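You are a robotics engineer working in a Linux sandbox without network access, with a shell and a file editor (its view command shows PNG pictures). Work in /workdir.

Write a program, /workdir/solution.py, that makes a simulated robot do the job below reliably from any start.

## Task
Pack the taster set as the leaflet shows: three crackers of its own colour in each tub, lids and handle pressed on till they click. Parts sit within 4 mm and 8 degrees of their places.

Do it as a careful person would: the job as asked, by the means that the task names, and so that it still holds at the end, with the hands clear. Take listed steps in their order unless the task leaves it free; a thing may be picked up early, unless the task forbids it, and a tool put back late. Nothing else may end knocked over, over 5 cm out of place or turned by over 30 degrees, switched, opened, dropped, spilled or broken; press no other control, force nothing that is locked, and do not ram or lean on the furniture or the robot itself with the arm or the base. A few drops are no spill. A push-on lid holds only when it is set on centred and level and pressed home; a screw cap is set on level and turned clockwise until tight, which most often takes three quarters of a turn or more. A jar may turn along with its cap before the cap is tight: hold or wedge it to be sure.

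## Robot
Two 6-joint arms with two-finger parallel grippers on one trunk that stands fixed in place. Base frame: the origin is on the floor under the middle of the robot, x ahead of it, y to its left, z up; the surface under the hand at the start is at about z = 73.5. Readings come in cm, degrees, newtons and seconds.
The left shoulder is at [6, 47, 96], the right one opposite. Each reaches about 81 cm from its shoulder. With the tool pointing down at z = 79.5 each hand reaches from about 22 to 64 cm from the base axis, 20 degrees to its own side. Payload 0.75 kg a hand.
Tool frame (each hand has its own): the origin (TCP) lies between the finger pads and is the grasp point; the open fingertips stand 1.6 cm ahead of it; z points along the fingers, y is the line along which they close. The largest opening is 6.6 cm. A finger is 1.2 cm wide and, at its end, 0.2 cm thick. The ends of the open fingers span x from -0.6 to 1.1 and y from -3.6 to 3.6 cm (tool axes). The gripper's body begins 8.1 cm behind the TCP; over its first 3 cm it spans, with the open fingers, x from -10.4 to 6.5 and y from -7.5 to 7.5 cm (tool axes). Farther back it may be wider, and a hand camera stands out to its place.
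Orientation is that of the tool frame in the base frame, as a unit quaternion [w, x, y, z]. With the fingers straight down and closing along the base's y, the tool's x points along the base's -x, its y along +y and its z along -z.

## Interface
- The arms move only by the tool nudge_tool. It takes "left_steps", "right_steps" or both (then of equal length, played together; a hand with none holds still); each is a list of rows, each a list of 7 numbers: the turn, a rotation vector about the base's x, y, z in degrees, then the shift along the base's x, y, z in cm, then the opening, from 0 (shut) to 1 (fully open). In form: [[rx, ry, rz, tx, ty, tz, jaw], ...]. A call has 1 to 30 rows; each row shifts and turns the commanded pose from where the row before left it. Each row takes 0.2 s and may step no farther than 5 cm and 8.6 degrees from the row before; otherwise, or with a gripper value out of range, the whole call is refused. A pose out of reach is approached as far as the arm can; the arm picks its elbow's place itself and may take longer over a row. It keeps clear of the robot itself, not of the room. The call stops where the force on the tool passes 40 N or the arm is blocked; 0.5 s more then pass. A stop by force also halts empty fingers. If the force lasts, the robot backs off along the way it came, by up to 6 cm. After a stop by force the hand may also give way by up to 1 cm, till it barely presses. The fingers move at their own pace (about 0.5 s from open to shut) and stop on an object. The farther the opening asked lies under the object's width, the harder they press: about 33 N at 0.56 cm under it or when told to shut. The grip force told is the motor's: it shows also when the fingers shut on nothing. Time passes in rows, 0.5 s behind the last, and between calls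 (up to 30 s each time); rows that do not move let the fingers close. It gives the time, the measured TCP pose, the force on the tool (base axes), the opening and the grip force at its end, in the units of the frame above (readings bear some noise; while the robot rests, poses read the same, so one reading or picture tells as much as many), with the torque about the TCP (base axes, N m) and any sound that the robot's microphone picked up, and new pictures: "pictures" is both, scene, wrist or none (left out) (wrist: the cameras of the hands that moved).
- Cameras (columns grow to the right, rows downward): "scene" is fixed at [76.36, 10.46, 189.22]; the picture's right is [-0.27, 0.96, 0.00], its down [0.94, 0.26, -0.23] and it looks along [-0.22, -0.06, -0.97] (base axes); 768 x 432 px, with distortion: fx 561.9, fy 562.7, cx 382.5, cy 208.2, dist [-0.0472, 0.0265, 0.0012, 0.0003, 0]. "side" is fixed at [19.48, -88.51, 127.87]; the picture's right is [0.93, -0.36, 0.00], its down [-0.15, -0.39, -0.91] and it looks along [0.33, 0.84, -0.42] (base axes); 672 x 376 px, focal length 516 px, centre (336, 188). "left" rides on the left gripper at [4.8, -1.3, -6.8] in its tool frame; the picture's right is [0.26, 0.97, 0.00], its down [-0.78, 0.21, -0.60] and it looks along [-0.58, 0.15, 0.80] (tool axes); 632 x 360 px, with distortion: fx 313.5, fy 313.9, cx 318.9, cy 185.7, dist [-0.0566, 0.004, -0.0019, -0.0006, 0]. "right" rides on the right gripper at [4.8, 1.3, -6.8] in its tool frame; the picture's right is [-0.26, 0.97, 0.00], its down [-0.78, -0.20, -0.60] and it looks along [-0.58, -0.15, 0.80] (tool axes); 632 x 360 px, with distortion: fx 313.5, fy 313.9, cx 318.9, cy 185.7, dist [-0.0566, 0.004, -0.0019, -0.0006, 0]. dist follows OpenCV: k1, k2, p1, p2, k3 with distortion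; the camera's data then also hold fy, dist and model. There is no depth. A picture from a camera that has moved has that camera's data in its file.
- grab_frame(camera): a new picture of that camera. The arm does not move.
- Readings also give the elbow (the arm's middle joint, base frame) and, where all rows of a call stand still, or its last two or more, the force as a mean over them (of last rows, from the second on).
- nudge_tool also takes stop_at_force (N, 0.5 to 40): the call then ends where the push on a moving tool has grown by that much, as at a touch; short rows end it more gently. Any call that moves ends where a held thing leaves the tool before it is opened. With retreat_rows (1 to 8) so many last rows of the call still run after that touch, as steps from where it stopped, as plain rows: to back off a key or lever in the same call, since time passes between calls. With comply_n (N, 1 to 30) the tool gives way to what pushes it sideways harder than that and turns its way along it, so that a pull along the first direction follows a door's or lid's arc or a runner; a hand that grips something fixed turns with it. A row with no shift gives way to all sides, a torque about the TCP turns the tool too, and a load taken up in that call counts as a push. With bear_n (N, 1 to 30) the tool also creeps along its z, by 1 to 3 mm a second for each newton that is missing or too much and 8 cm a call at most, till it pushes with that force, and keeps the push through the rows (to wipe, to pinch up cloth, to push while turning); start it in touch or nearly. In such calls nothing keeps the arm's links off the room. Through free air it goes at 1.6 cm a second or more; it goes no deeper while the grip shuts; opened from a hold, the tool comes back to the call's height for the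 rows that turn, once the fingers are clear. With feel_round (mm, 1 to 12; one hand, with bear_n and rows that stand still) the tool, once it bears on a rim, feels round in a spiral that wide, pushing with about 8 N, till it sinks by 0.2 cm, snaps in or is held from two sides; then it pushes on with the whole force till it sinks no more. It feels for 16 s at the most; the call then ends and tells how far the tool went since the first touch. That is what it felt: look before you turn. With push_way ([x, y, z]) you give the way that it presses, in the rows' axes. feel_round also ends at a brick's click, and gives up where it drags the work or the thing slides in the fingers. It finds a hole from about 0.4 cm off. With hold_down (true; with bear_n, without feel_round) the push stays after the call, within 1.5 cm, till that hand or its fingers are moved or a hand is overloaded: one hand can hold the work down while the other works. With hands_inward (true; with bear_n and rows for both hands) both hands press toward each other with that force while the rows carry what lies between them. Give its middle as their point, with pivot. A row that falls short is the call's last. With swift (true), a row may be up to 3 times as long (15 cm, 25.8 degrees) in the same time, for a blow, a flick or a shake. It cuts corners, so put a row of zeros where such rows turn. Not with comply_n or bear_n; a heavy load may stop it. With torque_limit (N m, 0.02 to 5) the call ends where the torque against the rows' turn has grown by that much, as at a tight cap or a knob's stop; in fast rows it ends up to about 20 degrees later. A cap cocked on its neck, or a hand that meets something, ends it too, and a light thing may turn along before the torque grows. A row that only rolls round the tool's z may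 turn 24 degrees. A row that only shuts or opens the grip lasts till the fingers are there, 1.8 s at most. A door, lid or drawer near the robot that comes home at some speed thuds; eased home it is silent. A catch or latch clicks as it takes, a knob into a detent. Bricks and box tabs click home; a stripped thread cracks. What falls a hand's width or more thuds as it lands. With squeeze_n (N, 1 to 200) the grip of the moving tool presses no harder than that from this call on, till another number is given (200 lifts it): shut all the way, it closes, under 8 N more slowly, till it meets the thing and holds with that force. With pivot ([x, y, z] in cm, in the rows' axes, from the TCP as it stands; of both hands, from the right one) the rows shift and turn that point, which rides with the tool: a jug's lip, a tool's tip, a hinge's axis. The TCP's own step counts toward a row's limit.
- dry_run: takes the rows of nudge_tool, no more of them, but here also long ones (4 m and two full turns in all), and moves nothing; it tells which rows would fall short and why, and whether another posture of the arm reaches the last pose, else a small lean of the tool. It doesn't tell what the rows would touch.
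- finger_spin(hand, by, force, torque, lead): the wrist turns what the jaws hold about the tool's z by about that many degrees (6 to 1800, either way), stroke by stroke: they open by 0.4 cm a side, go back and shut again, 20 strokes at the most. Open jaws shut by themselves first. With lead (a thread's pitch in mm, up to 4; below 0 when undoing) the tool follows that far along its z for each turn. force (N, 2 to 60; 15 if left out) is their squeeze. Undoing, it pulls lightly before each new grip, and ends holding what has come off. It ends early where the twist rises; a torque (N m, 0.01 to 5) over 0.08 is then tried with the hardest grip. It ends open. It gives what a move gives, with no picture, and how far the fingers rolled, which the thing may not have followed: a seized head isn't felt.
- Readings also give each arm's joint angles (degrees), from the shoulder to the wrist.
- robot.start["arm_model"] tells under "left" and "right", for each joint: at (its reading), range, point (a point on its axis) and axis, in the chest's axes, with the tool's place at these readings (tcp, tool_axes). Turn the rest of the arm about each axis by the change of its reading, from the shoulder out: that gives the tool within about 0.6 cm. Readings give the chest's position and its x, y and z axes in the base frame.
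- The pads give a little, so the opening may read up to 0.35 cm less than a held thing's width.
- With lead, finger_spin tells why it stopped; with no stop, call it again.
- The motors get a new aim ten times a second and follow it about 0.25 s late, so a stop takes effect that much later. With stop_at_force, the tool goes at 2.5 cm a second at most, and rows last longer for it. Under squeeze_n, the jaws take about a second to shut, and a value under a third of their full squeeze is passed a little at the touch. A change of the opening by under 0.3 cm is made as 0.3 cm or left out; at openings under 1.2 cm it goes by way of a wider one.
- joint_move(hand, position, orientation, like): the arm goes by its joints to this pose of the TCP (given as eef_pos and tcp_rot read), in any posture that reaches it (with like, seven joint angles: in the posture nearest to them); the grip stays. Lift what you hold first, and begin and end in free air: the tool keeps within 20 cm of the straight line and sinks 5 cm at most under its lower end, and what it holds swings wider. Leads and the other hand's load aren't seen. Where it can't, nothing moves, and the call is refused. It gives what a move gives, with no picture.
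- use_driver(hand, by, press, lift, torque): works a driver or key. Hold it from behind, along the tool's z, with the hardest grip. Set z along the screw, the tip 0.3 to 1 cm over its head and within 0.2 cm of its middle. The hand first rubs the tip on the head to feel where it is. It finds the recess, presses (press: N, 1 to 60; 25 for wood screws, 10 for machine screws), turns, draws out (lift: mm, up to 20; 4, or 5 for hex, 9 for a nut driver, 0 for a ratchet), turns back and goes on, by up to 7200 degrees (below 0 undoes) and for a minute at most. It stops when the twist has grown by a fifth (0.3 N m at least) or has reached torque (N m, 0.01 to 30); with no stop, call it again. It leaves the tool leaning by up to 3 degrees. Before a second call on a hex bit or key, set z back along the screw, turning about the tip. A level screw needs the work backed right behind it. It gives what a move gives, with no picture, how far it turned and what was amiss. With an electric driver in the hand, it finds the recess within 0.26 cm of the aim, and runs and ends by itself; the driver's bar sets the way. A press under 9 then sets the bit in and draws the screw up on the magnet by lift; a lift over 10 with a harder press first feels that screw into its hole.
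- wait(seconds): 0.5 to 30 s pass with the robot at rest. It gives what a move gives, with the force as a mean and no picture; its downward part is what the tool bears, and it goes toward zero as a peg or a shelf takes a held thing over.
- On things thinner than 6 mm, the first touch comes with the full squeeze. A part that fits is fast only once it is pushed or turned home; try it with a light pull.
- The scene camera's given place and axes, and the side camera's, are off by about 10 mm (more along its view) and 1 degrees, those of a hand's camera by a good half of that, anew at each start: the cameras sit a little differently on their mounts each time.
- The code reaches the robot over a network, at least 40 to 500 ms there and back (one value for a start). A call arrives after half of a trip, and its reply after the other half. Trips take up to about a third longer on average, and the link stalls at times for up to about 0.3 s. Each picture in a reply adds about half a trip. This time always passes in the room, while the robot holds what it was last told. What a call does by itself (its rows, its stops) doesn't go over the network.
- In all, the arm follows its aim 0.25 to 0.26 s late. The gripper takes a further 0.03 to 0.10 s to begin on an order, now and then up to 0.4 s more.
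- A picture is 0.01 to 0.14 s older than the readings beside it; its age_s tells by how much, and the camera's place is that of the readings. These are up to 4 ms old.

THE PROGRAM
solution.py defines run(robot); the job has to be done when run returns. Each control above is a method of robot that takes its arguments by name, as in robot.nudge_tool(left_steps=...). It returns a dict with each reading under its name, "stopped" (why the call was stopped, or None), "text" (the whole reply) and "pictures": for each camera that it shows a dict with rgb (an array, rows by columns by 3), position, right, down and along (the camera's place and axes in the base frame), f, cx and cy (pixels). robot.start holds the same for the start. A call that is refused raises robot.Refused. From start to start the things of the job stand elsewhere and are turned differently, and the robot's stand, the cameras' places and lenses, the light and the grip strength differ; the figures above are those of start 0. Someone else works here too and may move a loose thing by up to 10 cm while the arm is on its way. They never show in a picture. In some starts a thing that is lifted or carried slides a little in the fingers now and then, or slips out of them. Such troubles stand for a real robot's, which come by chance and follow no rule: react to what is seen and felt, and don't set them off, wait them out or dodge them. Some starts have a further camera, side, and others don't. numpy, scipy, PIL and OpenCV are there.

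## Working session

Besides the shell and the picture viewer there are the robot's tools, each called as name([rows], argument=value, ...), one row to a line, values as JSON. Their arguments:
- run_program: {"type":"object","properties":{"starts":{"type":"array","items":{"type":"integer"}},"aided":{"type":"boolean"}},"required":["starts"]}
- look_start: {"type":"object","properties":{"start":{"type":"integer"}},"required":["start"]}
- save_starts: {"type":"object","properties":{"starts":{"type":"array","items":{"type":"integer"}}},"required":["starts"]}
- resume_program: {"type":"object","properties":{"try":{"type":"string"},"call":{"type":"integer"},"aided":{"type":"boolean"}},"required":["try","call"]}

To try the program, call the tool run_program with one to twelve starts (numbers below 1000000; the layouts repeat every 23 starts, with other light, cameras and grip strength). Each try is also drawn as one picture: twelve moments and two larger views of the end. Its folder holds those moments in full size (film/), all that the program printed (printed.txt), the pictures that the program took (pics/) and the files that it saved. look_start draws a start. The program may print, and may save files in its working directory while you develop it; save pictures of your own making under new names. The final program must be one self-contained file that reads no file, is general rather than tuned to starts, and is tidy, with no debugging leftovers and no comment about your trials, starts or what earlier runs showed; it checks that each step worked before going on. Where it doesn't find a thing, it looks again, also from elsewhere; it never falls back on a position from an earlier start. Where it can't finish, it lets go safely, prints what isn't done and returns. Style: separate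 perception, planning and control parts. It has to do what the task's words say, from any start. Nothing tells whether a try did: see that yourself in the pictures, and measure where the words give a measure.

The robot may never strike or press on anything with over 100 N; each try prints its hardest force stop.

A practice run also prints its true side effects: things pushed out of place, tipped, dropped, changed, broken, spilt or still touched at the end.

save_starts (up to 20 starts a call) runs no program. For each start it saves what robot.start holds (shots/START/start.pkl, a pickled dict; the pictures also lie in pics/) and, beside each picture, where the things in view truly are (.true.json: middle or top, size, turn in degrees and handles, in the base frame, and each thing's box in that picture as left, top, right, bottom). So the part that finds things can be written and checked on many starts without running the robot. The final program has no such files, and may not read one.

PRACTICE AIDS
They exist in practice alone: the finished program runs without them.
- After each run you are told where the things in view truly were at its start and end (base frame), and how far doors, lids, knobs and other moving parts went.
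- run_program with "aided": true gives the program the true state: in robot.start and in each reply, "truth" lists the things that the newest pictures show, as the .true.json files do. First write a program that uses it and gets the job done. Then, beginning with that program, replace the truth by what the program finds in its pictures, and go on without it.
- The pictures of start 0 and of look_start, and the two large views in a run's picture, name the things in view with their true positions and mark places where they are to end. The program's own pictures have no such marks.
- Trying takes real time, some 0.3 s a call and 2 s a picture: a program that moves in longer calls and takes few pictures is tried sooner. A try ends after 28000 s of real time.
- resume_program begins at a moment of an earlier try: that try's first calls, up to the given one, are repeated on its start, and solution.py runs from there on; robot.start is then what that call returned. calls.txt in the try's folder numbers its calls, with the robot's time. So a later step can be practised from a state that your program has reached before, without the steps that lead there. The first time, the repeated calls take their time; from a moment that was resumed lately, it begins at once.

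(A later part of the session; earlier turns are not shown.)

```bash
cd /workdir; cat src/30_planning.py
```

```text
# ======================================================================================
# Planning: how to hold the hand, where to look from and which way to go
# ======================================================================================

def bearing(side, place):
    return np.arctan2(place[1] - SHOULDER[side][1], place[0] - SHOULDER[side][0])


def tool_axes(azimuth, lean):
    """The fingers point down and lean toward `azimuth`; they close level, across that way."""
    return about_z(azimuth) @ about_y(-lean) @ TOOL_DOWN


def azimuth_and_lean(tool):
    azimuth = np.arctan2(-tool[0, 1], tool[1, 1])
    return azimuth, np.arctan2(tool[:2, 2] @ [np.cos(azimuth), np.sin(azimuth)], -tool[2, 2])


def ahead_of(tool):
    """The level way in which the fingers point."""
    return about_z(azimuth_and_lean(tool)[0])[:, 0]


def reachable(side, tool, reach=57.5):
    q = joints_for(side, tool)
    return (22 < wrist_reach(side, tool) < reach and -60 * DEG < q[1] < 66 * DEG and abs(q[3]) < 125 * DEG
            and 12 * DEG < q[4] < 118 * DEG and abs(q[5]) < 160 * DEG)


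def strain(side, tool):
    """A cost for working at a pose: it grows near the end of the reach and with an odd wrist."""
    if not (reachable(side, tool, 59.3) and reachable(side, raised(tool, 6), 59.8)):
        return np.inf
    q = joints_for(side, tool)
    return (max(wrist_reach(side, tool) - 54.5, 0) ** 2 / 6 + (max(28 * DEG - q[4], 0) / (10 * DEG)) ** 2
            + (q[3] / (55 * DEG)) ** 2 + (q[5] / (100 * DEG)) ** 2)


def rest_pose(side):
    place = (28.0, 36.0 * OUTWARD[side], 103.0)
    return pose(place, tool_axes(bearing(side, place), 0.0))


# ---- Keeping clear of things ----
# An obstacle is an upright post on the table: x, y, radius and the z of its top.

ROBOT_FRONT = np.array([(11.0, y, 7.0, 86.0) for y in range(-42, 43, 6)])
UNSEEN_TABLE = np.array([(50.0, 0.0, 100.0, TABLE + 13)])
HAND_BLOCKS = (((-4, 4), (-7.5, 7.5), (-12, -8.1)), ((-10.4, -4), (-2.8, 2.8), (-15, -8.1)),
               ((3.5, 6.5), (-2.8, 2.8), (-9, -6)))


def posts(thing):
    feet = apply(thing.frame, np.outer(thing.shape[:, 0], [1, 0, 0]))
    return np.c_[feet[:, :2], thing.shape[:, 1], feet[:, 2] + thing.shape[:, 2]]


def obstacles(bench, without=(), low_clutter=True):
    """All that is on the table.  Clutter is low, but for the leaflet that leans back behind the stand."""
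    if bench.clutter is None:
        return UNSEEN_TABLE
    tops = np.zeros(len(bench.clutter))
    if bench.stand.frame is not None:
        along, ahead, _ = apply(inverse(bench.stand.frame), bench.clutter).T
        tops = np.clip(2 * (-ahead - STAND[1] - 2), 0, 26) * (np.abs(along) < 26)
    clutter = np.c_[bench.clutter[:, :2], np.ones(len(tops)), TABLE + np.maximum(tops, 2.1)]
    return np.vstack([posts(thing) for thing in bench.things if thing not in without]
                     + [clutter[low_clutter | (tops > 0)], ROBOT_FRONT])


def hand_points(opening):
    """Points on the fingers, body and camera of a hand, in tool axes."""
    depth = np.array([0, 1, 2, 3, 4.5, 6, 8])
    y = opening / 2 + TIP_THICKNESS + OUTER_EDGE[1] * depth
    fingers = [np.c_[x, side * y, TIP_Z - depth] for side in (-1, 1)
               for x in (TIP_FRONT + OUTER_EDGE[0] * depth, TIP_BACK + INNER_EDGE[0] * depth)]
    blocks = [list(itertools.product(*(np.linspace(low, high, int((high - low) / 2.7) + 2) for low, high in block)))
              for block in HAND_BLOCKS]
    return np.vstack(fingers + blocks)


def beside(points, posts):
    """How far each point is from each post as seen from above."""
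    return np.hypot(points[:, :1] - posts[:, 0], points[:, 1:2] - posts[:, 1]) - posts[:, 2]


def clearance(points, posts):
    return np.maximum(beside(points, posts), points[:, 2:] - posts[:, 3]).min(initial=10.0)


def crowding(points, posts, floor):
    """A cost for coming near obstacles."""
    room = clearance(points, posts)
    if room < 0.25 or points[:, 2].min() < floor + 0.15:
        return np.inf
    return 3 * max(1.5 - room, 0) ** 2


def lift_needed(points, posts, margin):
    """How far the points must rise to pass the table and the obstacles by a margin."""
    short = np.where(beside(points, posts) < margin, posts[:, 3] - points[:, 2:], -np.inf)
    return max(short.max(initial=-np.inf), TABLE - points[:, 2].min()) + margin


def sweep(side, start, goal):
    """Evenly spaced tool poses from start to goal, round the shoulder."""
    ends = np.array([start[:3, 3], goal[:3, 3]])
    radii = np.linalg.norm(ends[:, :2] - SHOULDER[side][:2], axis=1)
    bearings = [bearing(side, end) for end in ends]
    rolls = [wrap(azimuth_and_lean(tool)[0] - angle) for angle, tool in zip(bearings, (start, goal))]
    first, last = (about_z(-angle - roll) @ tool[:3, :3] for angle, roll, tool in zip(bearings, rolls, (start, goal)))
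    swing = turn_vector(last @ first.T)
    turning = abs(bearings[1] + rolls[1] - bearings[0] - rolls[0]) + np.linalg.norm(swing)
    tools = []
    for share in np.linspace(0, 1, int(max(np.linalg.norm(ends[1] - ends[0]) / 2.7, turning / (7.5 * DEG))) + 2):
        radius, angle, roll, z = (a + share * (b - a) for a, b in (radii, bearings, rolls, ends[:, 2]))
        place = np.r_[SHOULDER[side][:2] + radius * np.array([np.cos(angle), np.sin(angle)]), z]
        tools.append(pose(place, about_z(angle + roll) @ turn(swing * share) @ first))
    return tools


def route(side, start, goal, points, posts, margin=2.5):
    """Tool poses from start to goal: straight up, along above everything, straight down."""
    tools = sweep(side, start, goal)
    lifts = np.array([max(lift_needed(apply(tool, points), posts, margin), 0) for tool in tools])
    apart = np.abs(np.subtract.outer(*[np.arange(len(tools))] * 2))
    lifts = (lifts - 2.0 * np.maximum(apart - 1, 0)).max(1)
    tools = [raised(tool, lift) for tool, lift in zip(tools, lifts)]
    return tools[:1] * 2 * int(lifts[0] > 0.5) + tools[1:] + [tools[-1], goal] * int(lifts[-1] > 0)


def smooth(side, tools):
    """Whether the arm can follow the poses without its wrist going straight and flipping over."""
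    joints = np.array([joints_for(side, tool) for tool in tools])
    return joints[:, 4].min() > 9 * DEG and np.abs(np.diff(joints, axis=0)).max(initial=0) < 45 * DEG


def free_route(side, start, goal, points, posts):
    """A route for an empty hand; where need be it goes by way of an upright pose."""
    direct = route(side, start, goal, points, posts)
    if smooth(side, [start] + direct):
        return direct
    angle = bearing(side, (start[:3, 3] + goal[:3, 3]) / 2)
    midway = pose(SHOULDER[side] + 44 * about_z(angle)[:, 0] - 3 * UP, tool_axes(angle, 0.0))
    return route(side, start, midway, points, posts) + route(side, midway, goal, points, posts)


# ---- Choosing where to look from ----

def viewpoint(model, target, distance, azimuth, slant, roll=0.0):
    """The tool pose that shows `target` between the fingertips, from `slant` off the upright."""
    sight = unit(model.mount[:3, :3] @ [0, -0.17, 1])
    axes = tool_axes(azimuth, slant - np.arctan2(-sight[0], sight[2]))
    axes = turn(axes @ sight * roll) @ axes
    return pose(np.asarray(target) - axes @ (sight * distance + model.mount[:3, 3]), axes)


def lookout(model, posts, target, distance, azimuth_deg, slant_deg, roll_deg=0):
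    """The viewpoint nearest to the wanted one that the arm can reach and that keeps clear of things."""
    changes = itertools.product((0, 4, 8, 14, 22), (0, -15, 15, -30, 30), (0, 6, -6, 12, -12, 20, -20, 30))
    for farther, aside, flatter in sorted(changes, key=lambda change: np.linalg.norm(np.divide(change, (5, 15, 8)))):
        tool = viewpoint(model, target, distance + farther, bearing(model.side, target) + (azimuth_deg + aside) * DEG,
                         (slant_deg + flatter) * DEG, roll_deg * DEG)
        points = apply(tool, hand_points(FULL_OPENING))
        if reachable(model.side, tool) and clearance(points, posts) > 2.5 and points[:, 2].min() > TABLE + 3:
            return tool
    return None


def peek_pose(grasp, height=4.5):
    """A pose above and behind a grasp from which the camera sees the thing between the fingers."""
    back = min(height * np.tan(azimuth_and_lean(grasp)[1] + 15 * DEG), 6)
    return shifted(grasp, UP * height - ahead_of(grasp) * back)


def look_over_poses(model, release, seat, height):
    """Poses about `height` above a release from which the seat shows beside what the hand holds."""
    azimuth, lean = azimuth_and_lean(release)
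    axes, camera = tool_axes(azimuth, min(lean, 12 * DEG)), model.mount[:3, 3]
    drop = release[2, 3] + height + (axes @ camera)[2] - seat[2, 3]
    sights = [axes @ [back, aside * np.sign(camera[1]), 1] for back, aside in ((-0.36, 0.22), (-0.25, 0.3), (-0.3, -0.5))]
    return [pose(seat[:3, 3] + sight * drop / sight[2] - axes @ camera, axes) for sight in sights]


# ---- Choosing a grasp ----

# The pads close at a height on the thing and a depth behind the fingertips; `hover` is how far
# above its grasp the hand is still clear of the thing.
Grip = namedtuple("Grip", "height depth opening squeeze widths hover most_lean")
GRIPS = {"carrier": Grip(1.5, 0.35, 6.6, 25, (5.4, 6.0), 2.5, 45),
         "tub": Grip(5.6, 0.7, 6.6, 12, (4.4, 5.2), 3.0, 48),
         "lid": Grip(0.6, 0.3, 6.6, 15, (5.3, 5.9), 2.0, 48),
         "cracker": Grip(0.6, 0.25, 4.2, 4, (2.6, 3.15), 2.2, 36),
         "press": Grip(1.0, 0.0, 0.0, 0, (0, 0), 0.7, 24),
         "leg": Grip(4.5, 1.0, 4.5, 30, (0.5, 1.2), 0.0, 50),
         "handle": Grip(HANDLE_HEIGHT, 0.7, 4.0, 33, (1.1, 1.8), 2.5, 25)}
Plan = namedtuple("Plan", "cost side grasp release")
AZIMUTHS = np.arange(-72, 73, 12) * DEG


def grasp_pose(frame, grip, azimuth, lean):
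    """The tool pose that grips a thing standing at `frame`."""
    axes = tool_axes(azimuth, lean)
    height = max(grip.height, 0.3 + grip.depth * np.cos(lean) + (TIP_FRONT - PAD_X) * abs(np.sin(lean)))
    return pose(apply(frame, UP * height) - axes @ [PAD_X - 0.08 * grip.depth, 0, TIP_Z - grip.depth], axes)


def costed(side, tools, opening, posts, floor=TABLE):
    """The tool poses that can be worked at, with their costs, the cheapest first."""
    points, found = hand_points(opening), []
    for tool in tools:
        cost = strain(side, tool)
        if cost < np.inf:
            near = np.linalg.norm(posts[:, :2] - tool[:2, 3], axis=1) < 26
            cost += crowding(apply(tool, points), posts[near], floor)
        if cost < np.inf:
            found.append((cost, tool))
    return sorted(found, key=first)


def holds(side, frame, grip, lean, posts):
    """The ways to hold a round thing at `frame` with a given lean."""
    tools = [grasp_pose(frame, grip, azimuth, lean) for azimuth in bearing(side, frame[:3, 3]) + AZIMUTHS]
    return costed(side, tools, grip.opening, posts, min(frame[2, 3], TABLE))


def can_carry(side, grasp, release):
    return all(smooth(side, sweep(side, raised(grasp, height), raised(release, height))) for height in (3, 8))


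def best_plan(plans):
    return next((plan for plan in sorted(plans, key=first) if can_carry(plan.side, plan.grasp, plan.release)), None)


def plan_transfer(bench, part, seat, host=None, sides=SIDES):
    """The hand and the poses that best take a round part to a seat, on or in the `host`."""
    grip, posts, plans = GRIPS[part.kind], obstacles(bench, (part, host), low_clutter=False), []
    for side, lean in itertools.product(sides, np.arange(0, grip.most_lean + 1, 4) * DEG):
        grasps = holds(side, part.frame, grip, lean, posts)
        releases = holds(side, seat, grip, lean, posts) if grasps else []
        plans += [Plan(cost + more + (lean / (25 * DEG)) ** 2, side, grasp, release)
                  for (cost, grasp), (more, release) in itertools.product(grasps, releases)]
    return best_plan(plans)


def seating(tool, held, seat, spin=0.0):
    """The tool pose, turned by `spin` from `tool`, that stands a held round part upright on a seat."""
    return pose(seat[:3, 3], about_z(spin) @ righted(tool @ held)[:3, :3]) @ inverse(held)


def plan_release(bench, part, side, tool, held, seat, host=None):
    """The pose at which a hand that holds a round part best puts it on a seat."""
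    spins = bearing(side, seat[:3, 3]) + AZIMUTHS - azimuth_and_lean(seating(tool, held, seat))[0]
    releases = costed(side, (seating(tool, held, seat, spin) for spin in spins), GRIPS[part.kind].opening,
                      obstacles(bench, (part, host), low_clutter=False))
    return best_plan(Plan(cost, side, tool, release) for cost, release in releases)


def plan_press(bench, thing, top, sides=SIDES):
    """The hand and the pose with which shut fingertips best press on a point on top of a thing."""
    posts = obstacles(bench, [thing, bench.tubs.get(thing.colour)], low_clutter=False)
    plans = [Plan(cost + (lean / (10 * DEG)) ** 2, side, tool, tool)
             for side, lean in itertools.product(sides, np.arange(0, 25, 4) * DEG)
             for cost, tool in holds(side, pose(top - UP * GRIPS["press"].height), GRIPS["press"], lean, posts)]
    return min(plans, key=first, default=None)


def free_spots(bench, part, near):
    """Empty places on the table for a part, the nearest first."""
    posts = obstacles(bench, [part])
    spots = np.array(list(itertools.product(range(30, 66, 3), range(-45, 46, 3), [TABLE])))
    spots = spots[beside(spots, posts).min(1) > part.radius + 3.5]
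    return [pose(spot) for spot in sorted(spots, key=lambda spot: np.linalg.norm(spot[:2] - near[:2, 3]))]


# ---- The carrier's place and the handle's way ----

WORK_PLACE = np.array([29.0, 3.0])


def at_work_place(carrier):
    x, y = carrier[:2, 3] - WORK_PLACE
    return -3.5 < x < 6 and abs(y) < 8 and abs(np.cos(heading(carrier))) < np.sin(20 * DEG)


def carrier_places(bench, xs, ys, yaws_deg):
    """The free ones of some places round the work place, with a cost for each, the cheapest first."""
    others = obstacles(bench, bench.moving_with(bench.carrier))
    corners, places = bench.carrier.corners(), []
    for x, y, yaw, end in itertools.product(xs, ys, yaws_deg, (-90, 90)):
        frame = standing(*(WORK_PLACE + (x, y)), (yaw + end) * DEG)
        room = beside(apply(frame, corners), others).min()
        if room > 1.2:
            places.append(((x / 3) ** 2 + (y / 4) ** 2 + (yaw / 10) ** 2 + max(4.5 - room, 0) ** 2 / 2, frame))
    return sorted(places, key=first)


def plan_carrier(bench):
    """How to take the carrier by its middle socket to the work place, or else well toward it."""
    frame, grip = bench.carrier.frame, GRIPS["carrier"]
    posts = obstacles(bench, (bench.carrier, bench.tubs["orange"], bench.lids["orange"]), low_clutter=False)
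    tools = [grasp_pose(frame, grip, heading(frame) + aside * DEG + end, lean * DEG) for end in (0, np.pi)
             for aside in range(-60, 61, 10) for lean in range(0, grip.most_lean + 1, 5)]
    grasps = [(cost + (azimuth_and_lean(grasp)[1] / (25 * DEG)) ** 2, side, grasp)
              for side in SIDES for cost, grasp in costed(side, tools, grip.opening, posts)]

    def best_for(places):
        return best_plan(Plan(cost + more + price, side, grasp, release)
                         for (cost, side, grasp), (price, place) in itertools.product(grasps, places)
                         for more, release in costed(side, [place @ inverse(frame) @ grasp], grip.opening, posts))

    return (best_for(carrier_places(bench, (-1.5, 0, 2, 4), (-6, -3, 0, 3, 6), (-12, 0, 12))[:24])
            or best_for(carrier_places(bench, range(4, 21, 4), range(-12, 13, 4), range(-80, 91, 20))[:120]))


def bar_grasp(handle, end):
    """The tool pose that holds the handle by its bar, leaning toward one `end` of it."""
    grip = GRIPS["handle"]
    return handle @ grasp_pose(np.eye(4), grip, 0 if end > 0 else np.pi, grip.most_lean * DEG)


def plan_handover(bench, sides=SIDES):
    """How one hand draws the handle by the leg on its side and shows the bar to the other hand."""
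    handle, grip, plans = bench.handle.frame, GRIPS["leg"], []
    posts = obstacles(bench, [bench.handle], low_clutter=False)
    for side in sides:
        end = OUTWARD[side]
        leg = handle @ pose((end * BOSS_X, 0, 0))
        tools = [grasp_pose(leg, grip, heading(handle) - end * angle * DEG + (end < 0) * np.pi, lean * DEG)
                 for angle in range(70, 151, 10) for lean in range(30, grip.most_lean + 1, 5)]
        grasps = costed(side, tools, grip.opening, posts)[:6]
        for x, y, yaw in itertools.product((42, 45, 48), range(4, 21, 4), range(-60, 31, 15)):
            shown = standing(x, -end * y, (90 + end * yaw) * DEG, TABLE + 4)
            taking = strain(OTHER[side], bar_grasp(shown, end))
            if taking < np.inf and clearance(apply(shown, bench.handle.corners()), posts) > 1.8:
                for cost, grasp in grasps:
                    plans += [Plan(cost + more + taking, side, grasp, release) for more, release
                              in costed(side, [shown @ inverse(handle) @ grasp], grip.opening, posts)]
    return best_plan(plans)
```

```bash
cd /workdir; cat src/40_control.py
```

```text
# ======================================================================================
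# Control: moving a hand, gripping and pressing
# ======================================================================================

class Trouble(Exception):
    """A step of the job could not be done."""


class Link:
    """The robot, its newest readings and the number of clicks that it has heard."""

    def __init__(self, robot):
        self.robot, self.reply, self.clicks = robot, robot.start, 0

    def call(self, control, **arguments):
        try:
            self.reply = getattr(self.robot, control)(**arguments)
        except self.robot.Refused as refusal:
            raise Trouble(str(refusal)) from None
        self.clicks += str(self.reply.get("heard")).count("snap")

    def overhead_view(self):
        picture = self.robot.grab_frame(camera="scene")["pictures"]["scene"]
        view = View(picture, told_camera(picture))
        view.hide_robot(5)
        return view


class Hand:
    """One arm.  Poses given to it and read from it are true poses, not the robot's readings.

    `load` is the thing that it holds and `held` that thing's pose in the tool's frame.
    """

    def __init__(self, link, side):
        self.link, self.side, self.model = link, side, ArmModel(side)
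        self.aim = self.command = self.reading
        self.ways = np.zeros(6)
        self.trim = np.zeros(6)
        self.jaw = 1.0
        self.load = self.held = self.width = None
        self.parked = False

    @property
    def reading(self):
        return forward(self.side, read_joints(self.link.reply, self.side))

    @property
    def pose(self):
        return self.model.true_pose(read_joints(self.link.reply, self.side))

    @property
    def opening(self):
        return self.link.reply[self.side + "_gripper_width"]

    @property
    def push(self):
        return self.link.reply[self.side + "_force"][2]

    def _aim_for(self, tool):
        return nudged(forward(self.side, self.model.readings_for(tool)), self.trim)

    def _rows_to(self, aim):
        """Rows that make the readings go to a pose close by."""
        q = joints_for(self.side, aim)
        self.ways = np.clip(self.ways + wrap(q - joints_for(self.side, self.aim)) / (0.3 * DEG), -1, 1)
        self.aim, rows = aim, []
        for command in strides(self.command, command_for(self.side, q, self.ways), 4.9, 8.4 * DEG):
            step, self.command = difference(command, self.command), command
            rows.append([*(step[3:] / DEG), *step[:3], self.jaw])
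        return rows

    def _send(self, aims, speed=4.0, still=0, **options):
        """Plays straight legs through poses of the readings, at `speed` cm a row at most."""
        rows = []
        for aim in aims:
            for stride in strides(self.aim, aim, speed, 7.8 * DEG):
                rows += self._rows_to(stride)
        rows += [[0.0] * 6 + [self.jaw]] * still
        self.parked = False
        while rows:
            batch, rows = rows[:30], rows[30:]
            self.link.call("nudge_tool", **{self.side + "_steps": batch}, **({} if rows else options))
            self._check()

    def _check(self):
        """Raises if the last call was cut short or the load is gone."""
        stop = self.link.reply["stopped"] or ""
        if "out of reach" in self.link.reply["text"]:
            stop = stop or f"a pose is out of the {self.side} hand's reach"
        if stop:
            self.aim = self.command = self.reading
        if self.load is not None and ("left the tool" in stop or self.opening < self.width / 2):
            stop, self.load = f"the {self.load} has slipped out of the fingers", None
        if stop:
            raise Trouble(stop.split(";")[0])

    def jump(self, tool):
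        """Goes to a pose in free air by the joints, which also makes the commanded pose known."""
        self.trim = np.zeros(6)
        aim = self._aim_for(tool)
        x, y, z, w = Rotation.from_matrix(aim[:3, :3]).as_quat()
        self.link.call("joint_move", hand=self.side, position=list(aim[:3, 3]), orientation=[w, x, y, z])
        self.aim = self.command = aim

    def move(self, *tools, **options):
        self._send([self._aim_for(tool) for tool in tools], **options)

    def travel(self, tools, **options):
        """Follows a route; what was learnt of the friction at its start fades on the way."""
        aims = []
        for tool in tools:
            aims.append(self._aim_for(tool))
            self.trim = 0.7 * self.trim
        self._send(aims, speed=4.5 if self.load is None else 3.5, **options)

    def shift(self, step, **options):
        self._send([shifted(self.aim, step)], **options)

    def rise(self, height):
        """Goes straight up, and makes sure that it has."""
        wanted = self.pose[2, 3] + height
        for _ in range(3):
            self.shift(UP * (wanted - self.pose[2, 3]), speed=1)
            if self.pose[2, 3] > wanted - 0.7:
                return
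        raise Trouble(f"the {self.side} hand does not rise")

    def relax(self):
        """Stays where it is, without pushing or pulling."""
        self.aim, self.ways = self.reading, np.zeros(6)
        self._send([self.aim], still=1)

    def look(self, tools=()):
        """Follows a route, if any, and takes a picture with this hand's camera."""
        self.travel(tools, still=1, pictures="wrist")
        return WristView(self.link.reply, self.model)

    def arrive(self, tool, tolerance, points=((0, 0, 0),)):
        """Comes down onto a pose, again and again, till the `points` of the tool are within tolerance.

        The joints' friction leaves the hand off its command, but by much the same each time it
        arrives the same way, so each miss is taken off the next command.  What is left is scatter.
        """
        wanted = apply(tool, points)
        for attempt in range(8):
            self._send([raised(self._aim_for(tool), height) for height in (1.8, 1.8, 1.1, 0.45, 0)])
            misses, twist = apply(self.pose, points) - wanted, difference(self.pose, tool)[3:]
            worst = max(np.linalg.norm(misses[:, :2], axis=1).max(), 0.4 * np.abs(misses[:, 2]).max(),
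                        tolerance * np.linalg.norm(twist) / (1.2 * DEG))
            if worst < tolerance + 0.035 * max(attempt - 1, 0):
                return
            if len(wanted) == 1 and np.linalg.norm(twist) < 0.7 * DEG:
                twist = np.zeros(3)
            gain = 1.0 if attempt == 0 or worst > 0.4 else 0.55
            self.trim = self.trim - gain * np.r_[misses.mean(0) - np.cross(twist, wanted.mean(0) - tool[:3, 3]), twist]
        raise Trouble(f"the {self.side} hand does not get to its place")

    def lower(self, tool):
        """Goes on straight down, from an arrival, to a pose."""
        self.move(tool, speed=0.8)
        short = self.pose[2, 3] - tool[2, 3]
        if 0.12 < short < 0.7:
            self.shift(-short * UP)

    def press(self, tool, point, forces):
        """Pushes a point of the tool straight down on its place at a pose, harder and harder, till it clicks.

        The soft joints turn the command's depth into force; they also yield sideways, which is
        allowed for.  It ends early if the point sinks past its place.  The push is taken off at the end.
        """
        clicks, place = self.link.clicks, apply(tool, point)
        for force in forces:
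            self._send([nudged(self._aim_for(tool), -give(self.side, tool, place, force * UP))], speed=0.4)
            above = apply(self.pose, point)[2] - place[2]
            if self.link.clicks > clicks or self.push > 34 or above < -0.5:
                break
        self.relax()
        return above

    def set_jaws(self, opening):
        self.jaw = float(np.clip(opening / FULL_OPENING, 0, 1))
        self._send([], still=1)

    def grip(self, squeeze):
        """Shuts the fingers and returns the width of what is between them."""
        self.jaw = 0.0
        self._send([], still=1, squeeze_n=squeeze)
        self._send([], still=2)
        self.width = self.opening
        return self.width

    def let_go(self, opening):
        self.load = self.held = None
        self.set_jaws(opening)
```

```bash
cd /workdir; cat src/50_job.py
```

```text
# ======================================================================================
# The job
# ======================================================================================

# Views are given by distance, then azimuth off the arm's bearing, slant and roll in degrees.
FIRST_CALIBRATION = ((34, 0, 40, 0), (34, 35, 35, 20), (34, -35, 45, -20), (33, 10, 22, -25), (36, -10, 55, 25))
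CLOSE_CALIBRATION = ((28, 0, 20, 0), (26, 40, 35, 0), (26, -30, 40, 0))
SURVEY = {"left": (((42, 6), 38, -10, 45), ((62, 10), 40, 0, 45), ((65, 40), 38, 0, 36), ((48, 34), 36, 0, 22)),
          "right": (((52, -42), 38, -10, 45), ((68, -38), 36, 0, 42), ((66, -16), 38, 0, 45),
                    ((48, -8), 38, 10, 50), ((50, -24), 38, 0, 50), ((38, -24), 34, -10, 22))}
PEG_VIEWS = ((30, 25, 45), (30, 50, 35), (30, -50, 40))
ATTEMPTS = 4


def need(value, complaint):
    if value is None or value is False:
        raise Trouble(complaint)
    return value


class Job:
    """The leaflet's steps.  Each can be tried again after `recover`."""

    def __init__(self, robot):
        self.link = Link(robot)
        self.hands = {side: Hand(self.link, side) for side in SIDES}
        self.calibration = Calibration({side: hand.model for side, hand in self.hands.items()})
        self.bench = Bench()

    # ---- Getting about ----

    def way(self, hand, goal):
        """A hand's route to a pose, with what it holds."""
        if hand.load is None:
            return free_route(hand.side, hand.pose, goal, hand_points(FULL_OPENING), obstacles(self.bench))
        points = np.vstack([hand_points(hand.opening), apply(hand.held, hand.load.corners())])
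        margin = 4.0 if hand.load.kind == "carrier" else 1.9
        return route(hand.side, hand.pose, goal, points, obstacles(self.bench, [hand.load]), margin)

    def made_clear(self, hand, tool):
        """The pose, raised if need be till the hand and its load are well above everything."""
        points = apply(tool, np.vstack([hand_points(hand.opening), apply(hand.held, hand.load.corners())]))
        return raised(tool, max(lift_needed(points, obstacles(self.bench, [hand.load]), 1.9), 0))

    def park(self, hand):
        if not hand.parked and hand.load is None:
            hand.travel(self.way(hand, rest_pose(hand.side)))
            hand.parked = True

    def take_turn(self, side):
        """The hand of a side, with the other one out of its way."""
        self.park(self.hands[OTHER[side]])
        return self.hands[side]

    def look_from(self, hand, tool):
        return hand.look(self.way(hand, tool))

    def look_at(self, hand, target, *view):
        tool = lookout(hand.model, obstacles(self.bench), target, *view)
        return self.look_from(hand, need(tool, "no place to look from"))

    # ---- Getting to know the arms and the table ----

    def get_ready(self):
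        """Learns how the cameras sit and where the hands truly are, and takes stock of the table."""
        for hand in self.hands.values():
            hand.jump(rest_pose(hand.side))
            mount = find_mount(self.link.robot.start, hand.side)
            if mount is None:
                hand.look()
                mount = find_mount(self.link.reply, hand.side)
            hand.model.mount = need(mount, f"the {hand.side} fingers are not in view")
            hand.parked = True
        score, carrier = search_carrier([self.link.overhead_view()], WORK_AREA, np.arange(0, 360, 4) * DEG)
        need(score > 0.4, "the carrier is not in view")
        self.calibration.new_place(carrier)
        views = []
        for side in SIDES:
            views += self.calibrate(self.take_turn(side), FIRST_CALIBRATION) + self.survey(side)
        for view in views:
            view.refresh()
        self.bench.take_stock(views)

    def calibrate(self, hand, wanted_views):
        """Looks at the carrier from several sides, to set the arm's readings right."""
        views, fits = [], 0
        for wanted in wanted_views:
            guess = self.calibration.carrier
            views.append(self.look_at(hand, guess[:3, 3], *wanted))
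            fit = locate_carrier(views[-1], guess, self.bench.filled)
            if fit is not None and fit.agreeing > 100:
                self.calibration.add(views[-1], fit)
                self.calibration.solve()
                fits += 1
        need(2 * fits > len(wanted_views), "the carrier is not where it was")
        self.bench.move_carrier(self.calibration.carrier)
        return views

    def survey(self, side):
        hand = self.take_turn(side)
        return [self.look_at(hand, (*target, TABLE), *view) for target, *view in SURVEY[side]]

    def see_carrier(self, view):
        """The carrier's pose as a view shows it; the bench takes note of it too."""
        fit = need(locate_carrier(view, self.bench.carrier.frame, self.bench.filled), "the carrier is not where it was")
        self.bench.move_carrier(standing(*fit.frame[:2, 3], heading(fit.frame)))
        return fit.frame

    # ---- Picking up ----

    def pick_up(self, thing, make_plan, find):
        """Grips a thing as planned; `find(view)` checks its place on the way in.  Gives the hand and the plan."""
        grip = GRIPS[thing.kind]
        for _ in range(6):
            plan = need(make_plan(), f"there is no way to move the {thing}")
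            hand, planned = self.take_turn(plan.side), thing.frame
            hand.jaw = 1.0
            find(self.look_from(hand, peek_pose(plan.grasp)))
            if self.has_moved(thing, planned):
                continue
            hand.jaw = grip.opening / FULL_OPENING
            hand.arrive(raised(self.following(thing, planned, plan.grasp), grip.hover), 0.2)
            find(hand.look())
            if self.has_moved(thing, planned):
                continue
            grasp = self.following(thing, planned, plan.grasp)
            if gap(grasp, hand.pose) > 0.18:
                hand.arrive(raised(grasp, grip.hover), 0.15)
            hand.lower(grasp)
            self.close_on(hand, thing, grip)
            return hand, plan
        raise Trouble(f"the {thing} does not stay in its place")

    @staticmethod
    def has_moved(thing, before):
        return np.linalg.norm(apply(thing.frame, thing.corners()) - apply(before, thing.corners()), axis=1).max() > 1.5 \
            if thing.kind == "carrier" else gap(thing.frame, before) > 1.2

    @staticmethod
    def following(thing, before, grasp):
        return shifted(grasp, thing.frame[:3, 3] - before[:3, 3])

    @staticmethod
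    def close_on(hand, thing, grip):
        width = hand.grip(grip.squeeze)
        if not grip.widths[0] < width < grip.widths[1]:
            hand.let_go(grip.opening)
            raise Trouble(f"the fingers did not close well on the {thing}")
        hand.load, hand.held = thing, inverse(hand.pose) @ thing.frame
        hand.held[1, 3] -= apply(hand.held, UP * grip.height)[1] * (grip is not GRIPS["leg"])

    def pick_up_part(self, part, seat, host=None):
        def find(view):
            part.frame = need(self.bench.find_again(view, part), f"the {part} is not where it was")

        need(part.frame, f"the {part} is not to be seen")
        return self.pick_up(part, partial(plan_transfer, self.bench, part, seat, host), find)[0]

    # ---- Putting down ----

    def see_load(self, hand, view):
        """Notes how the held part lies in the fingers, and says by how much that has changed."""
        part, before = hand.load, hand.held
        hand.held = need(locate_held(view, part, hand.held), f"the {part} is not to be seen in the hand")
        view.hide(apply(view.tool @ hand.held, part.corners()))
        return np.linalg.norm(apply(hand.held, part.corners()) - apply(before, part.corners()), axis=1).max()

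    def bring_over(self, hand, seat, find_seat, heights, host=None):
        """Carries the held part to just above its seat.  Gives the tool pose that seats it.

        `heights` are those for looking at the seat and for the last stop above it.
        """
        part = hand.load
        for _ in range(5):
            plan = need(plan_release(self.bench, part, hand.side, hand.pose, hand.held, seat, host),
                        f"there is no way to put the {part} in its place")
            tools = [self.made_clear(hand, tool) for tool in look_over_poses(hand.model, plan.release, seat, heights[0])]
            view = self.look_from(hand, min(tools, key=lambda tool: round(tool[2, 3] - tools[0][2, 3])))
            self.see_load(hand, view)
            seat = find_seat(view)
            tool = seating(plan.release, hand.held, seat)
            change = difference(tool, plan.release)
            if np.linalg.norm(change[:3]) < 1.5 and np.linalg.norm(change[3:]) < 6 * DEG:
                hand.travel(self.way(hand, raised(tool, heights[1] + 1.8)))
                hand.arrive(raised(tool, heights[1]), 0.1, [hand.held[:3, 3]])
                if self.see_load(hand, hand.look()) < 0.35:
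                    return tool
        raise Trouble(f"the {part} does not come to rest over its place")

    def see_tub(self, tub, view):
        tub.frame = need(locate_seated(view, tub, self.bench.socket(tub.colour)), f"the {tub} is not in its socket")
        return tub.frame

    def stand_on_table(self, hand, tool):
        """Lowers what the hand holds onto the table, where the tool pose has it stand, and lets go."""
        thing = hand.load
        hand.travel(self.way(hand, raised(tool, 3)))
        hand.arrive(raised(tool, 1.0), 0.4)
        hand.move(raised(tool, -0.2), speed=0.4)
        frame = tool @ hand.held
        hand.let_go(GRIPS[thing.kind].opening)
        return standing(*frame[:2, 3], heading(frame))

    def set_aside(self, hand):
        part = hand.load
        hand.rise(2)
        held = locate_held(hand.look(), part, hand.held)
        hand.held = hand.held if held is None else held
        for spot in free_spots(self.bench, part, hand.pose)[:40]:
            plan = plan_release(self.bench, part, hand.side, hand.pose, hand.held, raised(spot, 0.5))
            if plan is not None:
                part.frame = self.stand_on_table(hand, raised(plan.release, -0.5))
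                return
        raise Trouble(f"there is no room to put the {part} down")

    # ---- The leaflet's steps ----

    def fetch_carrier(self):
        """Brings the carrier to where both hands can work on it."""
        carrier = self.bench.carrier
        for _ in range(3):
            if at_work_place(carrier.frame):
                return
            hand, plan = self.pick_up(carrier, partial(plan_carrier, self.bench), self.see_carrier)
            self.bench.move_carrier(self.stand_on_table(hand, plan.release))
            self.see_carrier(self.look_at(hand, carrier.frame[:3, 3], 30, 0, 30))
            self.calibration.new_place(carrier.frame)
            if at_work_place(carrier.frame):
                for side in (hand.side, OTHER[hand.side]):
                    self.calibrate(self.take_turn(side), CLOSE_CALIBRATION)
        need(at_work_place(carrier.frame), "the carrier does not get to its place")

    def seat_tub(self, tub):
        def find_socket(view):
            return self.see_carrier(view) @ pose((SOCKET_X[tub.colour], 0, PLATE[2]))

        hand = self.pick_up_part(tub, self.bench.socket(tub.colour))
        for _ in range(4):
            tool = self.bring_over(hand, self.bench.socket(tub.colour), find_socket, (4, 2.2))
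            hand.move(raised(tool, 0.9), speed=0.5)
            if hand.pose[2, 3] < tool[2, 3] + 1.35:
                hand.move(raised(tool, -0.1), speed=0.5)
                self.see_load(hand, hand.look())
                off = difference(hand.pose @ hand.held, tool @ hand.held)
                if np.linalg.norm(off[:3]) < 0.7 and tilt(hand.pose @ hand.held) < 7 * DEG:
                    break
            hand.move(raised(tool, 3.5), speed=1)
        else:
            raise Trouble(f"the {tub} does not go into its socket")
        hand.let_go(6.0)
        tub.frame = self.bench.socket(tub.colour)
        self.see_tub(tub, hand.look([raised(tool, height) for height in (2, 4, 6)]))
        tub.packed = True

    def drop_in_cracker(self, cracker):
        tub, mouth = self.bench.tubs[cracker.colour], pose(UP * (TUB_HEIGHT - 0.75))
        hand = self.pick_up_part(cracker, tub.frame @ mouth, tub)
        tool = self.bring_over(hand, tub.frame @ mouth, lambda view: self.see_tub(tub, view) @ mouth, (3, 1.2), tub)
        hand.move(tool, speed=0.5)
        hand.let_go(hand.opening + 0.45)
        cracker.frame, cracker.packed = tub.frame, True
        hand.rise(3)
        hand.jaw = 1.0
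        self.see_tub(tub, hand.look([raised(tool, 4)]))

    def press_home(self, thing, top):
        """Presses on a thing's top with shut fingers till it clicks."""
        clicks, fingertips = self.link.clicks, (PAD_X, 0, TIP_Z)
        plan = need(plan_press(self.bench, thing, top), f"there is no way to press on the {thing}")
        hand = self.take_turn(plan.side)
        hand.jaw = 0.0
        hand.travel(self.way(hand, raised(plan.grasp, 3)))
        hand.arrive(raised(plan.grasp, 0.7), 0.15, [fingertips])
        hand.press(plan.grasp, fingertips, range(6, 55, 6))
        hand.move(raised(plan.grasp, 4), speed=2)
        hand.jaw = 1.0
        need(self.link.clicks > clicks, f"the {thing} did not click")
        return hand

    def press_on_lid(self, lid):
        tub, home = self.bench.tubs[lid.colour], pose(UP * (TUB_HEIGHT - LID_OVERLAP))
        hand = self.pick_up_part(lid, tub.frame @ home, tub)
        tool = self.bring_over(hand, tub.frame @ home, lambda view: self.see_tub(tub, view) @ home, (4, 1.25), tub)
        clicks = self.link.clicks
        need(hand.press(tool, hand.held[:3, 3], [3]) < 0.45, f"the {lid} does not go onto its tub")
        hand.let_go(FULL_OPENING)
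        lid.frame = tub.frame @ home
        hand.look([raised(tool, height) for height in (2, 4, 6)])
        if self.link.clicks == clicks:
            self.press_home(lid, apply(lid.frame, UP * LID_HEIGHT))
        lid.packed = True

    def draw_handle(self):
        """Takes the handle out of its stand by a leg and holds it out to the other hand."""
        bench, handle, grip = self.bench, self.bench.handle, GRIPS["leg"]
        handle.frame = raised(need(bench.stand.frame, "the handle's stand is not to be seen"), HANDLE_IN_STAND)
        hand = self.take_turn(need(plan_handover(bench), "there is no way to draw the handle").side)
        views = [self.look_at(hand, apply(handle.frame, (0, 0, 4)), 32, 10 * OUTWARD[hand.side], 50)]
        score, stand = search_stand(views, around(bench.stand.frame, 13))
        if score > 0.5:
            bench.stand.frame, handle.frame = stand, raised(stand, HANDLE_IN_STAND)
        views.append(self.look_at(hand, apply(handle.frame, (9 * OUTWARD[hand.side], 0, 4)), 24, 0, 55))
        handle.frame = need(locate_handle(views, handle.frame, UPRIGHT, sunk=1.0), "the handle is not in its stand")
        plan = need(plan_handover(bench, [hand.side]), "there is no way to draw the handle")
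        hand.jaw = grip.opening / FULL_OPENING
        hand.travel(self.way(hand, shifted(plan.grasp, 2 * UP - 5 * ahead_of(plan.grasp))))
        hand.arrive(plan.grasp, 0.15)
        self.close_on(hand, handle, grip)
        hand.shift(4.5 * UP, speed=0.5)
        hand.travel(self.way(hand, plan.release))
        hand.arrive(plan.release, 0.5)
        return hand

    def take_over_handle(self, giver):
        handle, grip, hand = self.bench.handle, GRIPS["handle"], self.hands[OTHER[giver.side]]
        handle.frame = giver.pose @ giver.held
        view = self.look_at(hand, apply(handle.frame, (0, 0, 8)), 24, -10 * OUTWARD[giver.side], 25)
        handle.frame = need(locate_handle([view], handle.frame, np.r_[[0.6] * 3, [1.5 * DEG] * 3]),
                            "the handle is not to be seen in the hand")
        grasp = bar_grasp(handle.frame, OUTWARD[giver.side])
        hand.jaw = grip.opening / FULL_OPENING
        hand.move(raised(grasp, 5))
        hand.arrive(grasp, 0.12)
        self.close_on(hand, handle, grip)
        giver.let_go(5)
        giver.shift(-5.5 * ahead_of(giver.pose), speed=2)
        giver.jaw = 1.0
        self.park(giver)
        return hand

    def press_on_handle(self, hand):
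        handle, watcher = self.bench.handle, self.hands[OTHER[hand.side]]

        def over_bosses(carrier):
            ends = [carrier @ pose(BOSS_TOP * UP, about_z(angle)) @ inverse(hand.held) for angle in (0, np.pi)]
            return min(ends, key=lambda tool: np.linalg.norm(difference(tool, hand.pose)[3:]))

        carrier = self.bench.carrier.frame
        for _ in range(3):
            hover = raised(over_bosses(carrier), 1.5)
            hand.travel(self.way(hand, hover))
            hand.arrive(hover, 0.3, apply(hand.held, PEGS))
            handle.frame = hand.pose @ hand.held
            views, tools = [], []
            for distance, azimuth, slant in PEG_VIEWS:
                target = carrier[:3, 3] + (0, 3 * OUTWARD[watcher.side], 4.5)
                views.append(self.look_at(watcher, target, distance, azimuth * OUTWARD[watcher.side], slant))
                tools.append(hand.pose)
            carrier, held = locate_over_carrier(views, tools, carrier, hand.held)
            hand.held = need(held, "the handle is not to be seen over the carrier")
            change = difference(raised(over_bosses(carrier), 1.5), hover)
            if np.linalg.norm(change[:3]) < 1.0 and np.linalg.norm(change[3:]) < 4 * DEG:
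                break
        tool = over_bosses(carrier)
        hand.arrive(raised(tool, 0.35), 0.1, apply(hand.held, PEGS))
        home = raised(tool, PLATE[2] - BOSS_TOP)
        clicks = self.link.clicks
        hand.press(home, hand.held[:3, 3], range(0, 51, 5))
        need(self.link.clicks > clicks, "the handle did not click")
        handle.frame, handle.packed = home @ hand.held, True
        hand.let_go(GRIPS["handle"].opening)
        hand.shift(5 * UP, speed=1.5)

    def fit_handle(self):
        self.press_on_handle(self.take_over_handle(self.draw_handle()))

    # ---- The whole job ----

    def recover(self):
        """Frees the hands and takes stock of the table anew."""
        for hand in self.hands.values():
            if hand.load is not None and hand.opening > 0.4 and hand.load.kind in LOOKS:
                self.set_aside(hand)
            if hand.load is None or hand.opening <= 0.4:
                hand.load = hand.held = None
                hand.rise(3)
                hand.jaw = 1.0
                self.park(hand)
                hand.jump(rest_pose(hand.side))
        views = self.survey("left") + self.survey("right")
        turns = np.arange(-48, 49, 4) * DEG + heading(self.bench.carrier.frame)
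        self.bench.move_carrier(search_carrier(views, WORK_AREA, turns)[1])
        self.see_carrier(self.look_at(self.hands["right"], self.bench.carrier.frame[:3, 3], 30, -20, 35))
        self.bench.take_stock(views)

    def next_part(self):
        """The next part in the leaflet's order; tubs and lids go to the far socket first."""
        bench = self.bench
        colours = sorted(COLOURS, key=lambda colour: -bench.socket(colour)[1, 3])
        order = [*map(bench.tubs.get, colours), *bench.crackers, *map(bench.lids.get, colours), bench.handle]
        return next((part for part in order if not part.packed), None)

    def pack(self, part):
        self.fetch_carrier()
        if part.kind == "handle":
            self.fit_handle()
        else:
            {"tub": self.seat_tub, "cracker": self.drop_in_cracker, "lid": self.press_on_lid}[part.kind](part)

    def step(self):
        """Packs the next part, trying again where need be."""
        part = self.next_part()
        for attempt in range(ATTEMPTS):
            try:
                if attempt:
                    self.recover()
                if not part.packed:
                    self.pack(part)
                return
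            except Trouble as trouble:
                print(f"Packing the {part}: {trouble}.")
        raise Trouble(f"the {part} could not be packed")

    def finish(self):
        for hand in self.hands.values():
            hand.jaw = 1.0
            self.park(hand)


def run(robot):
    job = Job(robot)
    try:
        job.get_ready()
        while job.next_part() is not None:
            job.step()
        print("The taster set is packed.")
    except Trouble as trouble:
        print(f"Not done: {trouble}.")
    job.finish()
```

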